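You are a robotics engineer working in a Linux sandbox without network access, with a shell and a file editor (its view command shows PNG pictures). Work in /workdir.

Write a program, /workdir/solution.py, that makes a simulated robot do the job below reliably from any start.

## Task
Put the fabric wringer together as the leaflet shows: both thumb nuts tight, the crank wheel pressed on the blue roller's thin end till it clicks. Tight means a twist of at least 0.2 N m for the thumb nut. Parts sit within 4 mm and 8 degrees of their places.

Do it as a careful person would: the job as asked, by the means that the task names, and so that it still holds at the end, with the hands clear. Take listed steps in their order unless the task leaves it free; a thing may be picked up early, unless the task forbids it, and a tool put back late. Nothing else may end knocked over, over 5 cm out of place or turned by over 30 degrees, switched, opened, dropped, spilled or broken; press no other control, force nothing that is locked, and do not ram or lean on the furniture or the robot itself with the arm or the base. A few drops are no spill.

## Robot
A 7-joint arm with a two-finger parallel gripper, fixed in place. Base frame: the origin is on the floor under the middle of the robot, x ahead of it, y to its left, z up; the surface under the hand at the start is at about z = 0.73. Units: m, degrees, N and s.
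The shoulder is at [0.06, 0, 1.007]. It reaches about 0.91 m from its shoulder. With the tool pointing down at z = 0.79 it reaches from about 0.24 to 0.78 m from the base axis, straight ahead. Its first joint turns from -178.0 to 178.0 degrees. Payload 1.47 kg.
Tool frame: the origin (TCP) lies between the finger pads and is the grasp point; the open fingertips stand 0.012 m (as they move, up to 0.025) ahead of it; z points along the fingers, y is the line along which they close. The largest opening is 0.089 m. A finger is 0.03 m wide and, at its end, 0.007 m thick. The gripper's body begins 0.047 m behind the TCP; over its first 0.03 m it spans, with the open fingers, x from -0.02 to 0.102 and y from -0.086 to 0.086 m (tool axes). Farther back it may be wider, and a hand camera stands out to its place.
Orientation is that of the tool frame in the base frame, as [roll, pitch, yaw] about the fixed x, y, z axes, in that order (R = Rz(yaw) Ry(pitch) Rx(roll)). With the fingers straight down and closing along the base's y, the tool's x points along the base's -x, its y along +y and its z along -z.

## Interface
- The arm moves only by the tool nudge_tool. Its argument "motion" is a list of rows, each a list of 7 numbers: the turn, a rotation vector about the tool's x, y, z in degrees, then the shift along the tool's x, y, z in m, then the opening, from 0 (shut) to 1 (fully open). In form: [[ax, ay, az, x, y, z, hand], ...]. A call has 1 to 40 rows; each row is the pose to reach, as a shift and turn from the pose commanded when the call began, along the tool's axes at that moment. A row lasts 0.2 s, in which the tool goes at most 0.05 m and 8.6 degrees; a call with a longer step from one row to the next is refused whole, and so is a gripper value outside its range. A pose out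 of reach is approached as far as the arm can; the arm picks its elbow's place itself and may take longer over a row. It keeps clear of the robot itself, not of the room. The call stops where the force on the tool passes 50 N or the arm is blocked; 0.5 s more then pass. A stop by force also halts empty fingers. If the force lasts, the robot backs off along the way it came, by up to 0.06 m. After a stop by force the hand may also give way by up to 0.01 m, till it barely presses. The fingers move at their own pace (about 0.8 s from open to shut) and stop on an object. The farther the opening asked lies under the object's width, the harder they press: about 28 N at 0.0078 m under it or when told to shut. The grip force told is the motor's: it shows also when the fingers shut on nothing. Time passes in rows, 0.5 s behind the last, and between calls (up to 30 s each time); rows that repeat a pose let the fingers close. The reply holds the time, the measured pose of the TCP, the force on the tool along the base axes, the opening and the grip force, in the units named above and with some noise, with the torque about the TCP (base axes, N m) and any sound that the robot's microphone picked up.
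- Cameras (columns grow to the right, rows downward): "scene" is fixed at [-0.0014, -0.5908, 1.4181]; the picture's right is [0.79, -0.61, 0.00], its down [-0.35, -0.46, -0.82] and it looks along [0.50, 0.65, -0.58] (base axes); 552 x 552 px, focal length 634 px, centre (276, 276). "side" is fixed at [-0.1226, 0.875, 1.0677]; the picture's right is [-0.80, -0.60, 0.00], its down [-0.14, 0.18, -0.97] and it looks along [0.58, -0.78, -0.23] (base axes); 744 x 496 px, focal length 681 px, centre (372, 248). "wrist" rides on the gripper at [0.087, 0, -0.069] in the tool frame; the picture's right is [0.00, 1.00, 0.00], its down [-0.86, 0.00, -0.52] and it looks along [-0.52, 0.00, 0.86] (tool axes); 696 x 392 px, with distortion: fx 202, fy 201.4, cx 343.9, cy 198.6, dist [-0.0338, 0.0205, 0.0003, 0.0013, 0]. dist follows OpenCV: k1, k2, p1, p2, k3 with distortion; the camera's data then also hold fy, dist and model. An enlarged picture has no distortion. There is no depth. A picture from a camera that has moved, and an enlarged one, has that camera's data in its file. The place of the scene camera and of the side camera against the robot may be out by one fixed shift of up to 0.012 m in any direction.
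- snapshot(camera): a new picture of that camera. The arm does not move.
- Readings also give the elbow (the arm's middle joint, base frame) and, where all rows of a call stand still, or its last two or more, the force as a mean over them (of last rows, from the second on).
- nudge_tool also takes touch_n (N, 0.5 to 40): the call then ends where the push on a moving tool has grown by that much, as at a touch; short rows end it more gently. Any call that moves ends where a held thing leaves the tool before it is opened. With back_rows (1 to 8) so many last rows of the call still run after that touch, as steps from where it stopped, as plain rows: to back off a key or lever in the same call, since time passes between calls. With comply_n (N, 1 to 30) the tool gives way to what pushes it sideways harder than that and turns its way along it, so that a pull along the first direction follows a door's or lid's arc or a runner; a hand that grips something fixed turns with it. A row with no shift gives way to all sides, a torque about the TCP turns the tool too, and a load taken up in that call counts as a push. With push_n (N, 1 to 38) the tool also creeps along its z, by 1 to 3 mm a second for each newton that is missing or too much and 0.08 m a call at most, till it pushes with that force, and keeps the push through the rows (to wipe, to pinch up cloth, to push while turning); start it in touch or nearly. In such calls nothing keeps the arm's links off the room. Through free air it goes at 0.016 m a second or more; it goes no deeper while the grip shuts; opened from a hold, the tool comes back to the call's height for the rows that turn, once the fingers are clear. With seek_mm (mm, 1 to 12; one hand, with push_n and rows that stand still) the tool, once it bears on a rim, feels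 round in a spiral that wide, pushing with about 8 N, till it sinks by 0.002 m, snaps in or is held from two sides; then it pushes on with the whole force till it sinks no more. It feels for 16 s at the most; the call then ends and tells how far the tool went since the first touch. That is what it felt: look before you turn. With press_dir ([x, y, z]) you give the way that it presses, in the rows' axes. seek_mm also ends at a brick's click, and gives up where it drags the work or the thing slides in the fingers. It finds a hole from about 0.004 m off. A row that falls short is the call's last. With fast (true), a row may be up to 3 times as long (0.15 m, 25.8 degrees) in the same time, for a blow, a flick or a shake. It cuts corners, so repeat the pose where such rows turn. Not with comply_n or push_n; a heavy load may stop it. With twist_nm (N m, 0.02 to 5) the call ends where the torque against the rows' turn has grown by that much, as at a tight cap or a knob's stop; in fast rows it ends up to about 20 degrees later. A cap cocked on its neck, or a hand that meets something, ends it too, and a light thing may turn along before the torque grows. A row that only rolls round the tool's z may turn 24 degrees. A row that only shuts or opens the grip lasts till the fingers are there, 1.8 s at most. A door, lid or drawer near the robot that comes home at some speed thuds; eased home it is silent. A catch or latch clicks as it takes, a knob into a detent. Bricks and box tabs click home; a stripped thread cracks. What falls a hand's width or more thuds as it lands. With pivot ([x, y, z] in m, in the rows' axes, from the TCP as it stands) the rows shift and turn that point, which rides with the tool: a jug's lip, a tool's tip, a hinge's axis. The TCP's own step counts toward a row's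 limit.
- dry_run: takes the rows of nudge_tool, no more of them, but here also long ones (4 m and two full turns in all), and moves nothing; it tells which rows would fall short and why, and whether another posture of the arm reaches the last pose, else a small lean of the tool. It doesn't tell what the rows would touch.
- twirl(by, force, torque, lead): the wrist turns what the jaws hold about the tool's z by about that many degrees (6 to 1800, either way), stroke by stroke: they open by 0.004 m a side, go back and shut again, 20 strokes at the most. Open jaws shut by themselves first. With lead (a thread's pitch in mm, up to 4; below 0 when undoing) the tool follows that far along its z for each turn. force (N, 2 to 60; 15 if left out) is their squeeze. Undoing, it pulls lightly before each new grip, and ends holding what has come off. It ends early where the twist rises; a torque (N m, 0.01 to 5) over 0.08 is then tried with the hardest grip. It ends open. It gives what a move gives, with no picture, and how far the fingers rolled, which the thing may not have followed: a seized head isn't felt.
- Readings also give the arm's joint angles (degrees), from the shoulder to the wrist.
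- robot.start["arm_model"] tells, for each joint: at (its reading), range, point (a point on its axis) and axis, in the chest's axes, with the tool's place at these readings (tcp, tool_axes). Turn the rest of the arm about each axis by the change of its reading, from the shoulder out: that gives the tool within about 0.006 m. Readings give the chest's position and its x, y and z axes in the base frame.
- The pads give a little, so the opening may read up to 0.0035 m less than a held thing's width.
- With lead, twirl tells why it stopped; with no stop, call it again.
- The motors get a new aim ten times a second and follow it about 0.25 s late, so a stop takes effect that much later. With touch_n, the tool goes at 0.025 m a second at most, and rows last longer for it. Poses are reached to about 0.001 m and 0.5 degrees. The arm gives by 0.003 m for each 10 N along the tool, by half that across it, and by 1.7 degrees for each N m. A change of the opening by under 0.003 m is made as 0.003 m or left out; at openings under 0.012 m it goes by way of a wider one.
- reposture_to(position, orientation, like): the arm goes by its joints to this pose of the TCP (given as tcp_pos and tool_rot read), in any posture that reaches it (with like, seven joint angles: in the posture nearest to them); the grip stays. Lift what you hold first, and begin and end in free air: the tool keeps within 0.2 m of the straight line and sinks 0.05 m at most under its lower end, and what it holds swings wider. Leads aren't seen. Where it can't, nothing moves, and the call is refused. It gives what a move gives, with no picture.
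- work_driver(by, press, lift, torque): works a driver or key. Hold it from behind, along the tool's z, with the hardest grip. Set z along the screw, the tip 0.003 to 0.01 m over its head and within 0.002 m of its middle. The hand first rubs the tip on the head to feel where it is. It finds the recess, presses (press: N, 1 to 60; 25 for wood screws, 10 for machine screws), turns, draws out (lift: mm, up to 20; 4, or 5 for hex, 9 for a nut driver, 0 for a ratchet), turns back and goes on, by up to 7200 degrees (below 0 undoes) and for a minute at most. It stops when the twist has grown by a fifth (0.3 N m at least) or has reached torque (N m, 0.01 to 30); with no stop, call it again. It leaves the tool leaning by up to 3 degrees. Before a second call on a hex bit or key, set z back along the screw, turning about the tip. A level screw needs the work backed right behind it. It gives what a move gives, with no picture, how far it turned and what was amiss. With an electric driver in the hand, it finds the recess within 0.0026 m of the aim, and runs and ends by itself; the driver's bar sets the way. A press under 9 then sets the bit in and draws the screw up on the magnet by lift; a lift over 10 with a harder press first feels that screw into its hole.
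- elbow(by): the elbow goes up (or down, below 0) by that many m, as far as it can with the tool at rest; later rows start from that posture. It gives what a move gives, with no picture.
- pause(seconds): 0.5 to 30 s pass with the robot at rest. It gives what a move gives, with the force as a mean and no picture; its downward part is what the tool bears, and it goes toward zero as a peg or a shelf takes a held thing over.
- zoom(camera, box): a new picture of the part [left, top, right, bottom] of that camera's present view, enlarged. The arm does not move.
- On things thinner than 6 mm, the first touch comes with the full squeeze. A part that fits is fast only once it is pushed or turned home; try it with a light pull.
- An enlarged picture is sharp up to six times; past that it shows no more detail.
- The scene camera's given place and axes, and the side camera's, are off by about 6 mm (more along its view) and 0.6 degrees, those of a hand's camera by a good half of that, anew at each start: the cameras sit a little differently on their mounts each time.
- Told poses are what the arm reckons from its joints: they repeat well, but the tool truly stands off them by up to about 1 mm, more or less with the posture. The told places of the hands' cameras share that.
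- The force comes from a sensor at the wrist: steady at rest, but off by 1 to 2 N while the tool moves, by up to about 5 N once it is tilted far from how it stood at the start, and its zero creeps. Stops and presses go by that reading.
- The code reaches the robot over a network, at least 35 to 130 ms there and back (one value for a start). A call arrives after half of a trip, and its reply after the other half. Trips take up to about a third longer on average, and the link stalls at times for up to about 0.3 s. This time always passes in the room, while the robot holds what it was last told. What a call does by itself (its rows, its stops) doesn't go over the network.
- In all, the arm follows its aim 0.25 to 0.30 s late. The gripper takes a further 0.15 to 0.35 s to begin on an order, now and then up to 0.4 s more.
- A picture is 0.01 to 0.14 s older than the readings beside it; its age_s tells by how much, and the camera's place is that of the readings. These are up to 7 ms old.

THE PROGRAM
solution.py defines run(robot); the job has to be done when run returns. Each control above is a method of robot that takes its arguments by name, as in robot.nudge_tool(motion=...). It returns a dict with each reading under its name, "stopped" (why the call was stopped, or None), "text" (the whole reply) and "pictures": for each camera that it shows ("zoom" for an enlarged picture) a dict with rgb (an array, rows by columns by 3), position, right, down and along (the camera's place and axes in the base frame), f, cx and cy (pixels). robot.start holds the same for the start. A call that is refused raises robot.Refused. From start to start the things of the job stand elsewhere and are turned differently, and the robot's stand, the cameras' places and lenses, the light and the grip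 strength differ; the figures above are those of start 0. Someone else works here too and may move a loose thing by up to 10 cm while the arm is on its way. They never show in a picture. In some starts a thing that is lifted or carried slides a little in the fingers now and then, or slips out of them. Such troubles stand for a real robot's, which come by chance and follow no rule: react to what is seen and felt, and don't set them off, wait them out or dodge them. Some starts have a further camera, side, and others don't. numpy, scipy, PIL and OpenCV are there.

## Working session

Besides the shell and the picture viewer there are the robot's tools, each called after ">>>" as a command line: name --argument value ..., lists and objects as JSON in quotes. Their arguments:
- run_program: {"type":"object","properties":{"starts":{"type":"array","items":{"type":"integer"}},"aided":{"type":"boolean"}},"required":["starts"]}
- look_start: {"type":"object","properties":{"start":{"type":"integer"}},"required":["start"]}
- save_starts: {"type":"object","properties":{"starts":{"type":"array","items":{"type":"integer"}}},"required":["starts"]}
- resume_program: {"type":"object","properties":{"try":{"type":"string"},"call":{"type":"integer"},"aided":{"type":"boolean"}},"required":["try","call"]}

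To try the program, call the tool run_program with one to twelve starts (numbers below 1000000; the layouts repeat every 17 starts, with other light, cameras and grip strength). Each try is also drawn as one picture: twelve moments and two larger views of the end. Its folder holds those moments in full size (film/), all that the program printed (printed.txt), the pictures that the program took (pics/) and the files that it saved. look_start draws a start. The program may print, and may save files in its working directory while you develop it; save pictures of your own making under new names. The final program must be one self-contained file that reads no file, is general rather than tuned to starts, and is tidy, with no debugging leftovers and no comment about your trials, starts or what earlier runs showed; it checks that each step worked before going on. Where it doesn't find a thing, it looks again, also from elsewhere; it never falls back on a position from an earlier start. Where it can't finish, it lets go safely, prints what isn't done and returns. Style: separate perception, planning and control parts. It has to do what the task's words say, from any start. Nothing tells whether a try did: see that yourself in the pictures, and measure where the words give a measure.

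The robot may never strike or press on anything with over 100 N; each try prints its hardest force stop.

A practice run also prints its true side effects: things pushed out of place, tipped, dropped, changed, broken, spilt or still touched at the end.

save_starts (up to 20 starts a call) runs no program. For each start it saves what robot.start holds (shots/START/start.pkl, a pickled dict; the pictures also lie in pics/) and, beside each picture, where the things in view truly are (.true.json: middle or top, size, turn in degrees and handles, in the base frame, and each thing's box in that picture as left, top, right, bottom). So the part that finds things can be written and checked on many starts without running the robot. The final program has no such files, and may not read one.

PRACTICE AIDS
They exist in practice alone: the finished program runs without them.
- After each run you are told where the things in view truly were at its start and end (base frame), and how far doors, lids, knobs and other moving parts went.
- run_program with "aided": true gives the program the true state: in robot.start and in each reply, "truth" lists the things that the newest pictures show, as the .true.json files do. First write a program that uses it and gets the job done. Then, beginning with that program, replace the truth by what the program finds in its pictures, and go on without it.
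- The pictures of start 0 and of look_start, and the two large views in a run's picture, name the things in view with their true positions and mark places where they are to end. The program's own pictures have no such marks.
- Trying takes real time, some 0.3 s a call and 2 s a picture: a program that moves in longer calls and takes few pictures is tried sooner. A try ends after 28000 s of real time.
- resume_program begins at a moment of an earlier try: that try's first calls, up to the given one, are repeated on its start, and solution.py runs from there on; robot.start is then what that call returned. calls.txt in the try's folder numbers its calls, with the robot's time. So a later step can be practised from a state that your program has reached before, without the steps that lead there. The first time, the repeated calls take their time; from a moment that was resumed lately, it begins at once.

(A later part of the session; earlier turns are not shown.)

```bash
cd /workdir && ls -la . src dev && wc -l src/*.py && cat src/00_head.py src/10_geom.py
```

```text
.:
total 56
drwxr-xr-x  8 agent agent  4096 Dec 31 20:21 .
drwxr-xr-x 22 root  root   4096 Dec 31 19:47 ..
drwxr-xr-x  4 agent agent  4096 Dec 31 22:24 dev
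drwxr-xr-x  2 agent agent  4096 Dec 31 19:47 pics
drwxr-xr-x 29 agent agent  4096 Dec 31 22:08 runs
drwxr-xr-x 19 agent agent  4096 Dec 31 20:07 shots
-rw-r--r--  1 agent agent 23064 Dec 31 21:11 solution.py
drwxr-xr-x  2 agent agent  4096 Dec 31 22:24 src
drwxr-xr-x  3 agent agent  4096 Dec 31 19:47 start0

dev:
total 25708
drwxr-xr-x 4 agent agent    4096 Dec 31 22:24 .
drwxr-xr-x 8 agent agent    4096 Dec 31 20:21 ..
-rw-r--r-- 1 agent agent    3751 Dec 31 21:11 c1.py
-rw-r--r-- 1 agent agent    1053 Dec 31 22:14 cal1.py
-rw-r--r-- 1 agent agent    2888 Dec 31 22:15 col1.py
drwxr-xr-x 2 agent agent    4096 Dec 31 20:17 d2
drwxr-xr-x 2 agent agent    4096 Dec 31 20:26 d3
-rw-r--r-- 1 agent agent     447 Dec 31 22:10 data.py
-rw-r--r-- 1 agent agent    2970 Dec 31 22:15 dims.py
-rw-r--r-- 1 agent agent     254 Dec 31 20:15 dump.py
-rw-r--r-- 1 agent agent     826 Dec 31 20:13 e1.py
-rw-r--r-- 1 agent agent    2886 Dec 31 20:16 e2.py
-rw-r--r-- 1 agent agent    2732 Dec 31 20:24 e3.py
-rw-r--r-- 1 agent agent    1729 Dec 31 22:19 f1.py
-rw-r--r-- 1 agent agent     516 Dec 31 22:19 f2.py
-rw-r--r-- 1 agent agent    1190 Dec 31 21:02 k1.py
-rw-r--r-- 1 agent agent    1087 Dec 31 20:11 lay.py
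-rw-r--r-- 1 agent agent     982 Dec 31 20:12 lay2.py
-rw-r--r-- 1 agent agent    1555 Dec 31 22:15 lib.py
-rw-r--r-- 1 agent agent 1569854 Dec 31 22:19 m.png
-rw-r--r-- 1 agent agent 7089982 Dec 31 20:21 m0.png
-rw-r--r-- 1 agent agent  372074 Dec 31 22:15 m2.png
-rw-r--r-- 1 agent agent 3341366 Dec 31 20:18 m3.png
-rw-r--r-- 1 agent agent 3221427 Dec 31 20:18 m4.png
-rw-r--r-- 1 agent agent    2022 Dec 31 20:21 m_frame.py
-rw-r--r-- 1 agent agent    2137 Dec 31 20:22 m_frame2.py
-rw-r--r-- 1 agent agent    2605 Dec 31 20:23 m_frame3.py
-rw-r--r-- 1 agent agent    3658 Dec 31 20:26 m_parts.py
-rw-r--r-- 1 agent agent    5059 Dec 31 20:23 meas.py
-rw-r--r-- 1 agent agent     442 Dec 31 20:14 mont.py
-rw-r--r-- 1 agent agent    2876 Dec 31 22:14 mounts.pkl
-rw-r--r-- 1 agent agent    1778 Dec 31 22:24 p1.py
-rw-r--r-- 1 agent agent   43744 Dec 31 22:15 poses.pkl
-rw-r--r-- 1 agent agent 4122267 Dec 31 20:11 scenes.png
-rw-r--r-- 1 agent agent    1942 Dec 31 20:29 t1.py
-rw-r--r-- 1 agent agent    2564 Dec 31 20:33 t2.py
-rw-r--r-- 1 agent agent    1105 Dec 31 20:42 t3.py
-rw-r--r-- 1 agent agent    3553 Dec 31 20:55 t4.py
-rw-r--r-- 1 agent agent    1613 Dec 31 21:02 t5.py
-rw-r--r-- 1 agent agent    4586 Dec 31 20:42 tlib.py
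-rw-r--r-- 1 agent agent 6393126 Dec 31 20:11 wrists.png
-rw-r--r-- 1 agent agent    1284 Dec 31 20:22 x_frame.pkl
-rw-r--r-- 1 agent agent    1284 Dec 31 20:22 x_frame2.pkl
-rw-r--r-- 1 agent agent    1902 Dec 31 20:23 x_frame3.pkl
-rw-r--r-- 1 agent agent    2804 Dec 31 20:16 xlib.py

src:
total 84
drwxr-xr-x 2 agent agent  4096 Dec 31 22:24 .
drwxr-xr-x 8 agent agent  4096 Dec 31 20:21 ..
-rw-r--r-- 1 agent agent   514 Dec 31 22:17 00_head.py
-rw-r--r-- 1 agent agent 10230 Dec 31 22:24 10_geom.py
-rw-r--r-- 1 agent agent  6488 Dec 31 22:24 20_parts.py
-rw-r--r-- 1 agent agent 11649 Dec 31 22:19 30_view.py
-rw-r--r-- 1 agent agent  8024 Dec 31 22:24 32_find.py
-rw-r--r-- 1 agent agent  4840 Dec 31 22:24 40_kin.py
-rw-r--r-- 1 agent agent 14997 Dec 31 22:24 42_plan.py
-rw-r--r-- 1 agent agent  4787 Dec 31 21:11 50_arm.py
   19 src/00_head.py
  226 src/10_geom.py
  122 src/20_parts.py
  229 src/30_view.py
  167 src/32_find.py
   84 src/40_kin.py
  302 src/42_plan.py
  106 src/50_arm.py
 1255 total
"""Assembles the fabric wringer in the order of its leaflet.

Sections: geometry (poses, solids, the parts' drawings), perception (cameras, finding and
fitting parts), planning (arm model, clearance, choice of grips), control (moves and guarded
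moves) and the job itself.  Lengths are in metres unless a table says millimetres.
"""
import functools
import itertools
import math

import cv2
import numpy as np
from scipy import ndimage
from scipy.spatial.transform import Rotation

MM = 0.001
X, Y, Z = np.eye(3)


# ======================================================================================
# Geometry
# ======================================================================================

def turn(axis, degrees):
    """Rotation matrix about an axis."""
    x, y, z = unit(axis)
    cross = np.array([[0, -z, y], [z, 0, -x], [-y, x, 0]])
    angle = math.radians(degrees)
    return np.eye(3) + math.sin(angle) * cross + (1 - math.cos(angle)) * cross @ cross


def unit(v):
    v = np.asarray(v, float)
    return v / max(np.linalg.norm(v), 1e-12)


def pose(position=(0, 0, 0), rotation=None):
    """4 x 4 pose from a position and a rotation matrix."""
    result = np.eye(4)
    result[:3, 3] = position
    if rotation is not None:
        result[:3, :3] = rotation
    return result


def squared(matrix):
    """The rotation matrix nearest to a rounded one."""
    u, _, v = np.linalg.svd(matrix)
    return u @ v


def spin(axis, degrees):
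    """Pose that only turns."""
    return pose(rotation=turn(axis, degrees))


def inverse(p):
    return pose(-p[:3, :3].T @ p[:3, 3], p[:3, :3].T)


def apply(p, points):
    return np.asarray(points, float) @ p[:3, :3].T + p[:3, 3]


def shifted(p, offset):
    """The pose moved by an offset along the base axes."""
    return pose(p[:3, 3] + offset, p[:3, :3])


def twist(values):
    """Small pose from a shift (m) and a rotation vector (radians)."""
    angle = np.linalg.norm(values[3:])
    return pose(values[:3], turn(values[3:], math.degrees(angle)) if angle > 0 else None)


def rotation_vector(rotation):
    return Rotation.from_matrix(rotation).as_rotvec(degrees=True)


def angle_between(a, b):
    return math.degrees(math.acos(np.clip(unit(a) @ unit(b), -1, 1)))


def heading(v):
    return math.degrees(math.atan2(v[1], v[0]))


def wrap(degrees):
    return (degrees + 180) % 360 - 180


def gap_between(a, b):
    """Distance (m) and angle (degrees) between two poses."""
    return (np.linalg.norm(a[:3, 3] - b[:3, 3]),
            np.linalg.norm(rotation_vector(a[:3, :3].T @ b[:3, :3])))


def aligning(a, b):
    """The least rotation that takes direction a to direction b."""
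    axis = np.cross(a, b)
    if np.linalg.norm(axis) < 1e-9:
        axis = np.cross(a, X if abs(unit(a)[0]) < 0.9 else Y)
    return turn(axis, angle_between(a, b))


def between(waypoints, stride, swing):
    """Poses along straight pieces through the waypoints, at most a stride and a swing apart."""
    poses = [waypoints[0]]
    for a, b in zip(waypoints, waypoints[1:]):
        distance, angle = gap_between(a, b)
        count = max(1, math.ceil(max(distance / stride, angle / swing) - 1e-6))
        axis = rotation_vector(a[:3, :3].T @ b[:3, :3])
        poses += [pose(a[:3, 3] + (b[:3, 3] - a[:3, 3]) * s, a[:3, :3] @ turn(axis, angle * s))
                  for s in np.arange(1, count + 1) / count]
    return poses


def downward(yaw):
    """Tool rotation with the fingers straight down and the hand camera toward that heading."""
    return turn(Z, yaw) @ turn(X, 180)


class Solid:
    """A body made of boxes and of cylinders along its z, with flat marks drawn on it.

    All in millimetres: a box is (x0, x1, y0, y1, z0, z1), a cylinder (x, y, radius, z0, z1),
    a line two points, a ring (x, y, radius, z).  Plain boxes and cylinders take up room but
    have no edges worth looking for.
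    """

    def __init__(self, boxes=(), cylinders=(), lines=(), rings=(), plain_boxes=(),
                 plain_cylinders=()):
        corners = np.array([*boxes, *plain_boxes], float).reshape(-1, 3, 2) * MM
        self.low, self.high = corners.min(axis=2), corners.max(axis=2)
        self.cylinders = np.array([*cylinders, *plain_cylinders], float).reshape(-1, 5) * MM
        self.cylinders[:, 3:].sort(axis=1)
        self.edged_boxes, self.edged_cylinders = len(boxes), len(cylinders)
        self.lines = np.array(lines, float).reshape(-1, 2, 3) * MM
        self.rings = np.array(rings, float).reshape(-1, 4) * MM
        c = self.cylinders
        lows = np.vstack([self.low, np.c_[c[:, :2] - c[:, 2:3], c[:, 3]]])
        highs = np.vstack([self.high, np.c_[c[:, :2] + c[:, 2:3], c[:, 4]]])
        self.bounds = np.array([lows.min(axis=0), highs.max(axis=0)])
        self.middle = self.bounds.mean(axis=0)
        self.radius = np.linalg.norm(self.bounds[1] - self.middle)
        self.corners = np.array(list(itertools.product(*self.bounds.T)))
        circle = np.array([turn(Z, a)[0] for a in range(0, 360, 20)])
        self.hulls = [np.array(list(itertools.product(*box))) for box in corners]
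        self.hulls += [np.vstack([circle * r + (x, y, z) for z in ends]) for x, y, r, *ends in c]

    def cast(self, eye, rays):
        """Depth along each ray to the first face that it hits, and a code for that face."""
        depth = np.full(len(rays), np.inf)
        face = np.full(len(rays), -1)
        rays = np.where(np.abs(rays) < 1e-12, 1e-12, rays)
        for low, high in zip(self.low, self.high):
            a, b = (low - eye) / rays, (high - eye) / rays
            near = np.minimum(a, b)
            enter = near.max(axis=1)
            hit = (enter < np.maximum(a, b).min(axis=1)) & (enter > 0) & (enter < depth)
            depth[hit], face[hit] = enter[hit], near[hit].argmax(axis=1)
        flat = (rays[:, :2] ** 2).sum(axis=1)
        for x, y, radius, z0, z1 in self.cylinders:
            offset = eye[:2] - (x, y)
            half = rays[:, :2] @ offset / flat
            square = half ** 2 - (offset @ offset - radius ** 2) / flat
            root = np.sqrt(np.maximum(square, 0))
            a, b = (z0 - eye[2]) / rays[:, 2], (z1 - eye[2]) / rays[:, 2]
            side, cap = -half - root, np.minimum(a, b)
            enter = np.maximum(side, cap)
            hit = ((square > 0) & (enter < np.minimum(root - half, np.maximum(a, b)))
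                   & (enter > 0) & (enter < depth))
            depth[hit], face[hit] = enter[hit], np.where(side > cap, 3, 2)[hit]
        return depth, face

    def distance(self, points):
        """Signed distance of each point from the body."""
        best = np.full(len(points), np.inf)
        for low, high in zip(self.low, self.high):
            out = np.maximum(low - points, points - high)
            best = np.minimum(best, np.linalg.norm(np.maximum(out, 0), axis=1)
                              + np.minimum(out.max(axis=1), 0))
        for x, y, radius, z0, z1 in self.cylinders:
            a = np.hypot(points[:, 0] - x, points[:, 1] - y) - radius
            b = np.maximum(z0 - points[:, 2], points[:, 2] - z1)
            best = np.minimum(best, np.hypot(np.maximum(a, 0), np.maximum(b, 0))
                              + np.minimum(np.maximum(a, b), 0))
        return best

    def edges(self, eye, step):
        """Points and tangents of the edges seen from the eye, and which are on the outline."""
        segments, circles = [(a, b, True) for a, b in self.lines], [(*r, True) for r in self.rings]
        for low, high in zip(self.low[:self.edged_boxes], self.high):
            for axis, (a, b) in itertools.product(range(3), itertools.product((0, 1), repeat=2)):
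                start = np.where(np.roll([0, a, b], axis), high, low)
                segments.append((start, np.where(np.arange(3) == axis, high, start), False))
        for x, y, radius, z0, z1 in self.cylinders[:self.edged_cylinders]:
            circles += [(x, y, radius, z0, False), (x, y, radius, z1, False)]
            away = math.hypot(eye[0] - x, eye[1] - y)
            for sign in (-1, 1) if away > radius else ():
                a = math.atan2(eye[1] - y, eye[0] - x) + sign * math.acos(radius / away)
                at = (x + radius * math.cos(a), y + radius * math.sin(a))
                segments.append((np.array([*at, z0]), np.array([*at, z1]), False))
        points, tangents, marks = [], [], []
        for a, b, mark in segments:
            count = max(1, round(np.linalg.norm(b - a) / step))
            points.append(a + np.outer((np.arange(count) + 0.5) / count, b - a))
            tangents.append(np.tile(unit(b - a), (count, 1)))
            marks.append(np.full(count, mark))
        for x, y, radius, z, mark in circles:
            count = max(12, round(2 * math.pi * radius / step))
            a = np.arange(count) * 2 * math.pi / count
            points.append(np.c_[x + radius * np.cos(a), y + radius * np.sin(a), np.full(count, z)])
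            tangents.append(np.c_[-np.sin(a), np.cos(a), np.zeros(count)])
            marks.append(np.full(count, mark))
        points, tangents, marks = np.vstack(points), np.vstack(tangents), np.concatenate(marks)

        # An edge shows where the rays just to either side of it end on different faces.
        rays = points - eye
        length = np.linalg.norm(rays, axis=1)
        side = np.cross(rays, tangents)
        side *= 0.004 * MM / (np.linalg.norm(side, axis=1, keepdims=True) + 1e-12)
        (left, left_face), (right, right_face) = (
            self.cast(eye, (rays + s) / length[:, None]) for s in (side, -side))
        differ = (left_face != right_face) | (np.abs(np.minimum(left, 9) - np.minimum(right, 9)) > MM)
        seen = (np.minimum(left, right) > length - 0.8 * MM) & (marks | differ)
        return points[seen], tangents[seen], (np.isinf(left) | np.isinf(right))[seen]

    def skin(self, step):
        """Points spread over the surface."""
        def steps(a, b):
            return np.linspace(a, b, max(2, math.ceil((b - a) / step) + 1))

        points = []
        for low, high in zip(self.low, self.high):
            grid = np.stack(np.meshgrid(*map(steps, low, high)), axis=-1).reshape(-1, 3)
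            points.append(grid[(np.isclose(grid, low) | np.isclose(grid, high)).any(axis=1)])
        for x, y, radius, z0, z1 in self.cylinders:
            loops = [(radius, z) for z in steps(z0, z1)]
            loops += [(r, z) for r in steps(0, radius)[:-1] for z in (z0, z1)]
            for r, z in loops:
                a = steps(0, 2 * math.pi * r)[1:] / max(r, 1e-9)
                points.append(np.c_[x + r * np.cos(a), y + r * np.sin(a), np.full(len(a), z)])
        points = np.vstack(points)
        return points[self.distance(points) > -0.2 * MM]
```

```bash
cd /workdir && cat src/20_parts.py src/30_view.py
```

```text
# ======================================================================================
# The parts and the hand, drawn in millimetres
# ======================================================================================

ENDS = (1, -1)
UPRIGHT, LYING, HALF_TURN, END_FOR_END = np.eye(4), spin(Y, 90), spin(Z, 180), spin(X, 180)
FULL_OPENING = 0.0888
BASE_PLATE = (-121, 121, -58, 58, 0, 14)
ARROWS = [pair for e in ENDS for pair in itertools.combinations(
    [(39.7, e * 36.5, 14.3), (39.7, e * 55.4, 14.3), (90, e * 46, 14.3)], 2)]
THIN_END = (0, 0, 5, 118.5, 137.5)


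def frame_solid():
    """Origin under the base's middle, x along the rollers toward the red arrows."""
    boxes = []
    for e, s in itertools.product(ENDS, ENDS):
        cheek = (e * 98.2, e * 111.5)
        boxes += [(*cheek, s * 8.3, s * 26.6, 14, 134), (*cheek, s * 26.6, s * 56.8, 14, 64.5),
                  (*cheek, s * 26.6, s * 38.4, 64.5, 75.6), (*cheek, s * 52.4, s * 56.8, 64.5, 75.5),
                  (e * 30.3, e * 81.2, s * 29.3, s * 32.1, 14, 18.6)]
    for e in ENDS:
        boxes += [(e * 94.1, e * 115.6, -15.8, 15.8, 14, 27.3),
                  (e * 81.2, e * 84, -32.1, 32.1, 14, 18.6)]
    studs = [(e * 105, e * 17.5, 3, 134, 158.8) for e in ENDS]
    return Solid(boxes, studs, ARROWS, plain_boxes=[BASE_PLATE])


def slider_solid(*peg):
    """A bearing or a pressure block: a core that runs in a cheek's slot, between two flanges."""
    flanges = [(e * 7.85, e * 10.35, -14.8, 14.8, 0, 18) for e in ENDS]
    return Solid([*flanges, (-7.85, 7.85, -7.1, 7.1, 0, 18)], peg)


def roller_solid(*thin_end):
    collars = [(0, 0, 11, e * 86.1, e * 90.6) for e in ENDS]
    return Solid(cylinders=[(0, 0, 18, -74.7, 74.7), (0, 0, 7, -118.5, 118.5), *collars, *thin_end])


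def fingertip(opening):
    """How far the fingertips stand ahead of the TCP: the fingers swing on arcs."""
    return math.sqrt(0.055 ** 2 - (0.035465 - (FULL_OPENING - opening) / 2) ** 2) - 0.030


@functools.lru_cache
def hand_solid(opening):
    """The room that the gripper and its camera take up, in the tool frame."""
    half, tip = opening / 2 / MM, fingertip(opening) / MM
    boxes = [(-25, 25, -50, 50, -70, -47), (-37.5, 37.5, -50, 50, -154, -70),
             (-55, -31, -17, 17, -121, -84), (72, 98, -22, 22, -103, -69),
             (98, 107, -22, 22, -97, -80), (35, 84, -22, 22, -128, -98)]
    for e in ENDS:
        boxes += [(-15, 15, e * half, e * (half + 7), tip - 39, tip),
                  (-11, 11, e * (half + 7), e * (half + 12), tip - 39, tip - 8),
                  (-18, 18, e * (half + 5), e * (half + 18), tip - 54, tip - 39),
                  (-18, 18, e * 30, e * max(half + 33, 55), -99, tip - 54)]
    return Solid(plain_boxes=boxes, plain_cylinders=[(0, 0, 37.5, -154, -200)])


@functools.lru_cache
def hand_skin(opening):
    return hand_solid(opening).skin(6 * MM)


class Kind:
    """A sort of part.

    across: its width between the fingers.  rests: the ways in which it may lie on a table, the
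    usual one first.  likenesses: the turns after which it is as good as before.  patch: for a
    long part, the length, width and height of its coloured top.  mark: what tells its ends apart.
    cradle: what it is laid out on.  room: the space to keep clear of, if more than the solid.
    """

    def __init__(self, name, solid, colour, across, rests, likenesses=(), patch=None, mark=None,
                 cradle=None, room=None):
        self.name, self.solid, self.colour, self.across = name, solid, colour, across * MM
        self.rests = [shifted(r, -Z * apply(r, np.vstack(solid.hulls))[:, 2].min()) for r in rests]
        self.round = not len(solid.low)
        self.reversible = bool(likenesses)
        self.likenesses = [like @ spin(Z, roll) for like in (UPRIGHT, *likenesses)
                           for roll in range(0, 360, 10 if self.round else 360)]
        self.patch = None if patch is None else np.array(patch) * MM
        self.mark, self.cradle, self.room = mark, cradle, room or solid
        self.skin = self.room.skin(6 * MM)


def cradle_solid(half_length, height):
    chocks = [(e * (half_length - 18), e * half_length, -22, 22, 0, height) for e in ENDS]
    return Solid(plain_boxes=[(-half_length, half_length, -26, 26, 0, 6), *chocks])


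FRAME = Kind("frame", frame_solid(), "green", 14, [UPRIGHT], patch=(242, 116, 14),
             mark=Solid(lines=ARROWS, plain_boxes=[BASE_PLATE]))
PAN = Kind("drip pan", Solid([(-79.5, 79.5, -27.7, 27.7, 0, 16)]), "steel", 56, [UPRIGHT],
           [HALF_TURN], patch=(159, 55, 16))
BAR = Kind("top bar", Solid([(-121, 121, -28, 28, 0, 12)],
                            rings=[(e * 105, e * 17.5, 3.8, 12) for e in ENDS]),
           "wood", 56, [UPRIGHT], [HALF_TURN], patch=(242, 56, 12))
BLUE_ROLLER = Kind("blue roller", roller_solid(THIN_END), "blue", 35.6, [LYING],
                   patch=(150, 36, 25), mark=Solid(cylinders=[THIN_END]),
                   cradle=cradle_solid(112, 34))
WHITE_ROLLER = Kind("white roller", roller_solid(), "white", 35.6, [LYING], [END_FOR_END],
                    patch=(150, 36, 25), cradle=cradle_solid(112, 34))
ROD = Kind("guide rod", Solid(cylinders=[(0, 0, 6, -115.5, 115.5),
                                         *[(0, 0, 8.7, e * 115.5, e * 121) for e in ENDS]]),
           "steel", 11.6, [LYING], [END_FOR_END], patch=(242, 12, 18), cradle=cradle_solid(86, 26))
BEARING = Kind("bearing", slider_solid(), "brass", 21, [UPRIGHT, LYING, spin(X, 90)], [HALF_TURN])
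BLOCK = Kind("pressure block", slider_solid((0, 0, 3.85, 18, 26)), "black", 21,
             [UPRIGHT, LYING, spin(X, 90), spin(X, 145), spin(Y, 130)], [HALF_TURN])
SPRING = Kind("spring", Solid(cylinders=[(0, 0, 6.65, 0, 20)],
                              rings=[(0, 0, 4.6, z) for z in (0, 20)]), "red", 13.6,
              [UPRIGHT, LYING], [shifted(END_FOR_END, 20 * MM * Z)])
NUT = Kind("thumb nut", Solid(cylinders=[(0, 0, 13.7, 4.8, 14.9), (0, 0, 7, 0, 4.8)],
                              rings=[(0, 0, 3.2, z) for z in (0, 14.9)]), "brass", 28,
           [spin(Y, tilt) for tilt in (0, 35, 60, 90, 180)])
WHEEL = Kind("crank wheel", Solid(cylinders=[(0, 0, 27.3, 19.5, 30.3), (0, 0, 13.5, 0, 19.5)]),
             "red", 55.6, [spin(Y, tilt) for tilt in (0, 55)],
             room=Solid(plain_cylinders=[(0, 0, 27.3, 19.5, 56), (0, 0, 13.5, 0, 19.5)]))
LONG_KINDS = [PAN, BAR, BLUE_ROLLER, WHITE_ROLLER, ROD]
SMALL_KINDS = [WHEEL, BEARING, NUT, BLOCK, SPRING]


# ======================================================================================
# Perception
# ======================================================================================

class Camera:
    """A pinhole camera; eye is its pose, with x to the picture's right and y down."""

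    def __init__(self, eye, focal, centre, size):
        self.eye, self.focal = eye, focal
        self.centre, self.size = np.array(centre, float), np.array(size, int)

    def pixels(self, in_camera):
        return self.centre + self.focal * in_camera[..., :2] / np.maximum(in_camera[..., 2:], MM)

    def project(self, points):
        return self.pixels(apply(inverse(self.eye), points))

    def level(self, height):
        """Homography from the level plane at that height to the array of pixels."""
        lens = np.diag([self.focal, self.focal, 1.0])
        lens[:2, 2] = self.centre - 0.5
        return lens @ (inverse(self.eye) @ pose(height * Z))[:3, [0, 1, 3]]

    def ground(self, column, row, height):
        """The point at that height which shows at a pixel."""
        x, y, w = np.linalg.solve(self.level(height), [column, row, 1])
        return np.array([x / w, y / w, height])

    def scale(self, point):
        """Pixels per metre at a point."""
        return self.focal / max(apply(inverse(self.eye), point)[2], 0.02)

    def shows(self, pixels, border=4):
        return ((pixels > border) & (pixels < self.size - border)).all(axis=-1)

    def window(self, point, radius, size):
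        """A camera in the same place that shows only the surroundings of a point."""
        ray = point - self.eye[:3, 3]
        eye = pose(self.eye[:3, 3], aligning(self.eye[:3, 2], ray) @ self.eye[:3, :3])
        return Camera(eye, size / 2 / radius * np.linalg.norm(ray), [size / 2] * 2, [size] * 2)

    def redraw(self, image, camera, height):
        """What another camera would see of this one's image, were all in it at that height."""
        homography = camera.level(height) @ np.linalg.inv(self.level(height))
        return cv2.warpPerspective(image, homography, tuple(camera.size))

    def silhouette(self, *bodies):
        """Mask of the pixels that these (solid, pose) pairs cover."""
        mask = np.zeros(self.size[::-1], np.uint8)
        for solid, where in bodies:
            to_camera = inverse(self.eye) @ where
            for hull in solid.hulls:
                points = apply(to_camera, hull)
                if points[:, 2].min() > 0.01:
                    corners = ((self.pixels(points) - 0.5) * 8).astype(np.int32)
                    cv2.fillConvexPoly(mask, cv2.convexHull(corners), 1, shift=3)
        return mask


def ramp(values, low, high):
    return np.clip((values - low) / (high - low), 0, 1)


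class View(Camera):
    """A picture without distortion; mount corrects the place that is told for its camera."""

    def __init__(self, picture, mount=np.eye(4)):
        self.rgb = np.asarray(picture["rgb"])
        axes = squared(np.array([picture["right"], picture["down"], picture["along"]]).T)
        self.told = pose(picture["position"], axes)
        super().__init__(self.told @ inverse(mount), picture["f"], (picture["cx"], picture["cy"]),
                         self.rgb.shape[1::-1])
        self.tones = cv2.GaussianBlur(np.log(self.rgb.astype(np.float32) + 25), (0, 0), 0.9)

    def colours(self):
        """How much each pixel looks like each material, judged against the table's own colour."""
        smooth = cv2.GaussianBlur(self.rgb, (0, 0), 0.8)
        red, green, blue = np.log(smooth.astype(np.float32) + 8).transpose(2, 0, 1)
        warm, cold = red - green, blue - green
        beige = (np.abs(warm - 0.15) < 0.2) & (np.abs(cold + 0.4) < 0.28) & (green > 4.2)
        beige |= beige.mean() < 0.03
        warm, cold, light = (c - np.median(c[beige]) for c in (warm, cold, green))
        around = cv2.resize(ndimage.median_filter(light[::12, ::12], 9), tuple(self.size))
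        glint = ramp(light - np.maximum(around, 0), 0.15, 0.3) * (smooth[..., 0] > 245)
        plain = ramp(np.abs(warm), 0.25, 0.17)
        grey = plain * ramp(cold, 0.04, 0.11) * ramp(cold, 0.42, 0.34)
        return {
            "green": ramp(warm, -0.13, -0.25) * ramp(cold, 0.35, 0.25),
            "red": ramp(warm, 0.3, 0.5),
            "blue": ramp(cold, 0.25, 0.38) * ramp(light, -0.2, -0.4),
            "brass": np.maximum(ramp(cold, -0.28, -0.48) * ramp(warm, 0.6, 0.45), glint),
            "black": plain * ramp(light - np.maximum(around, -0.3), -0.45, -0.75)
                     * ramp(cold, -0.3, -0.1),
            "steel": grey * ramp(light, -1.3, -1.0),
            "white": grey * ramp(light, -0.35, -0.05),
            "wood": ramp(warm - cold, 0.05, 0.15) * ramp(cold, -0.5, -0.4) * ramp(warm, 0.4, 0.3)
                    * ramp(light, -0.6, -0.35),
            "table": ramp(np.hypot(warm, cold), 0.25, 0.15) * ramp(light, -0.8, -0.55),
        }

    def find_edges(self, pixels, normals, reach):
        """Offset along each normal of the likeliest edge within reach, and its contrast."""
        offsets = np.arange(-reach - 1.5, reach + 1.6, 0.5)
        tangents = normals[:, ::-1] * (1, -1)
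        line = pixels[:, None] + offsets[:, None] * normals[:, None] - 0.5
        profile = np.mean([cv2.remap(self.tones, (line + k * tangents[:, None]).astype(np.float32),
                                     None, cv2.INTER_LINEAR, borderMode=cv2.BORDER_REPLICATE)
                           for k in (-1.5, 0, 1.5)], axis=0)
        slope = np.linalg.norm(profile[:, 4:] - profile[:, :-4], axis=2)
        before, here, after = slope[:, :-2], slope[:, 1:-1], slope[:, 2:]
        offsets = offsets[3:-3]
        merit = np.where((here >= after) & (here > before),
                         np.sqrt(here) * np.exp(-(offsets / reach) ** 2), 0)
        best = np.arange(len(pixels)), merit.argmax(axis=1)
        bend = np.minimum(before[best] - 2 * here[best] + after[best], -1e-9)
        return (offsets[best[1]] + np.clip(0.25 * (before[best] - after[best]) / bend, -0.5, 0.5),
                np.where(merit[best] > 0, here[best], 0))


class Unknown:
    """A pose to be measured: a guess, and how far off it may be (mm and degrees, own axes)."""

    def __init__(self, guess, spread):
        self.guess = guess
        self.spread = np.array(spread, float) * np.repeat([MM, math.radians(1)], 3)
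        self.deviation = np.zeros(6)

    @property
    def pose(self):
        return self.guess @ twist(self.deviation * self.spread)


class Sighting:
    """A solid in a view.  The chain of poses, known or not, leads from the camera to the solid."""

    def __init__(self, view, solid, *chain, screens=(), blind=None):
        self.view, self.solid, self.chain, self.screens = view, solid, chain, screens
        self.blind = blind
        self.sample()

    @classmethod
    def of(cls, view, solid, *chain, **options):
        """A sighting whose chain starts at the base frame."""
        return cls(view, solid, inverse(view.eye), *chain, **options)

    def links(self):
        poses = [link.pose if isinstance(link, Unknown) else link for link in self.chain]
        return list(itertools.accumulate(poses, np.matmul))

    def sample(self):
        """Picks the edge points that are in the picture and not behind one of the screens."""
        to_camera = self.links()[-1]
        self.scale = self.view.focal / max(apply(to_camera, self.solid.middle)[2], 0.05)
        step = max(3 / self.scale, self.solid.radius / 60)
        points, tangents, outline = self.solid.edges(inverse(to_camera)[:3, 3], step)
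        in_camera = apply(to_camera, points)
        pixels = self.view.pixels(in_camera)
        rays = in_camera / np.linalg.norm(in_camera, axis=1, keepdims=True)
        keep = (self.view.shows(pixels) & (in_camera[:, 2] > 0.02)
                & (np.abs((tangents @ to_camera[:3, :3].T * rays).sum(axis=1)) < 0.97))
        for solid, where in self.screens:
            local = inverse(where) @ self.view.eye
            depth = solid.cast(local[:3, 3], rays[keep] @ local[:3, :3].T)[0]
            keep[keep] = depth > np.linalg.norm(in_camera[keep], axis=1) - 1.0 * MM
        if self.blind is not None:
            keep[keep] = self.blind[tuple(pixels[keep, ::-1].astype(int).T)] == 0
        self.share = keep.sum() / max(len(keep), 1)
        self.points, self.tangents, self.outline = points[keep], tangents[keep], outline[keep]

    def trace(self):
        """Camera-frame points, pixels and picture normals of the edge points."""
        to_camera = self.links()[-1]
        points = apply(to_camera, self.points)
        pixels = self.view.pixels(points)
        along = self.view.pixels(apply(to_camera, self.points + 0.1 * MM * self.tangents)) - pixels
        along /= np.linalg.norm(along, axis=1, keepdims=True) + 1e-12
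        return points, pixels, along[:, ::-1] * (-1, 1)

    def equations(self, unknowns, reach):
        """How the unknowns move each edge point, how far it has to go, and its weight."""
        points, pixels, normals = self.trace()
        reach = min(max(2.0, reach * self.scale), 45)
        offsets, contrast = self.view.find_edges(pixels, normals, reach)
        slant = (normals * points[:, :2]).sum(axis=1) / points[:, 2]
        pull = self.view.focal * np.c_[normals, -slant] / points[:, 2:]
        rows = np.zeros((len(points), len(unknowns), 6))
        for link, to_camera in zip(self.chain, self.links()):
            if isinstance(link, Unknown):
                local, lever = pull @ to_camera[:3, :3], apply(inverse(to_camera), points)
                rows[:, unknowns.index(link)] = np.c_[local, np.cross(lever, local)] * link.spread
        return (rows.reshape(len(points), -1) / reach, offsets / reach,
                np.clip(contrast / 0.15, 0, 1) ** 2)

    def support(self):
        """The share of its edges that the picture shows, among those of the worst direction."""
        if len(self.points) < 12:
            return 0.0
        _, pixels, normals = self.trace()
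        slack = max(1.2, 0.6 * MM * self.scale)
        offsets, contrast = self.view.find_edges(pixels, normals, 2 * slack)
        found = np.clip(contrast / 0.1, 0, 1) * (np.abs(offsets) < slack)
        directions = np.linalg.eigh(normals.T @ normals)[1]
        weights = (normals @ directions).T ** 4 * (1 + self.outline)
        return float((weights @ found / (weights.sum(axis=1) + 1)).min())


def fit(sightings, reach):
    """Moves the unknown poses till the solids' edges lie on the pictures' edges."""
    unknowns = list({id(link): link for s in sightings for link in s.chain
                     if isinstance(link, Unknown)}.values())
    for stage, span in enumerate(np.geomspace(reach, min(reach, 0.6 * MM), 6)):
        if stage == 3:
            for sighting in sightings:
                sighting.sample()
        blocks = [s.equations(unknowns, span) for s in sightings if len(s.points) > 3]
        if not blocks:
            return
        rows, offsets, trust = (np.concatenate(part) for part in zip(*blocks))
        deviations = np.concatenate([u.deviation for u in unknowns])
        change = np.zeros(len(deviations))
        for _ in range(6):
            weights = 2 * trust / (1 + ((offsets - rows @ change) / 0.35) ** 2) ** 2
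            change = np.linalg.solve(rows.T @ (rows * weights[:, None]) + np.eye(len(change)),
                                     rows.T @ (weights * offsets) - deviations)
        for unknown, step in zip(unknowns, change.reshape(-1, 6)):
            unknown.deviation = unknown.deviation + step
```

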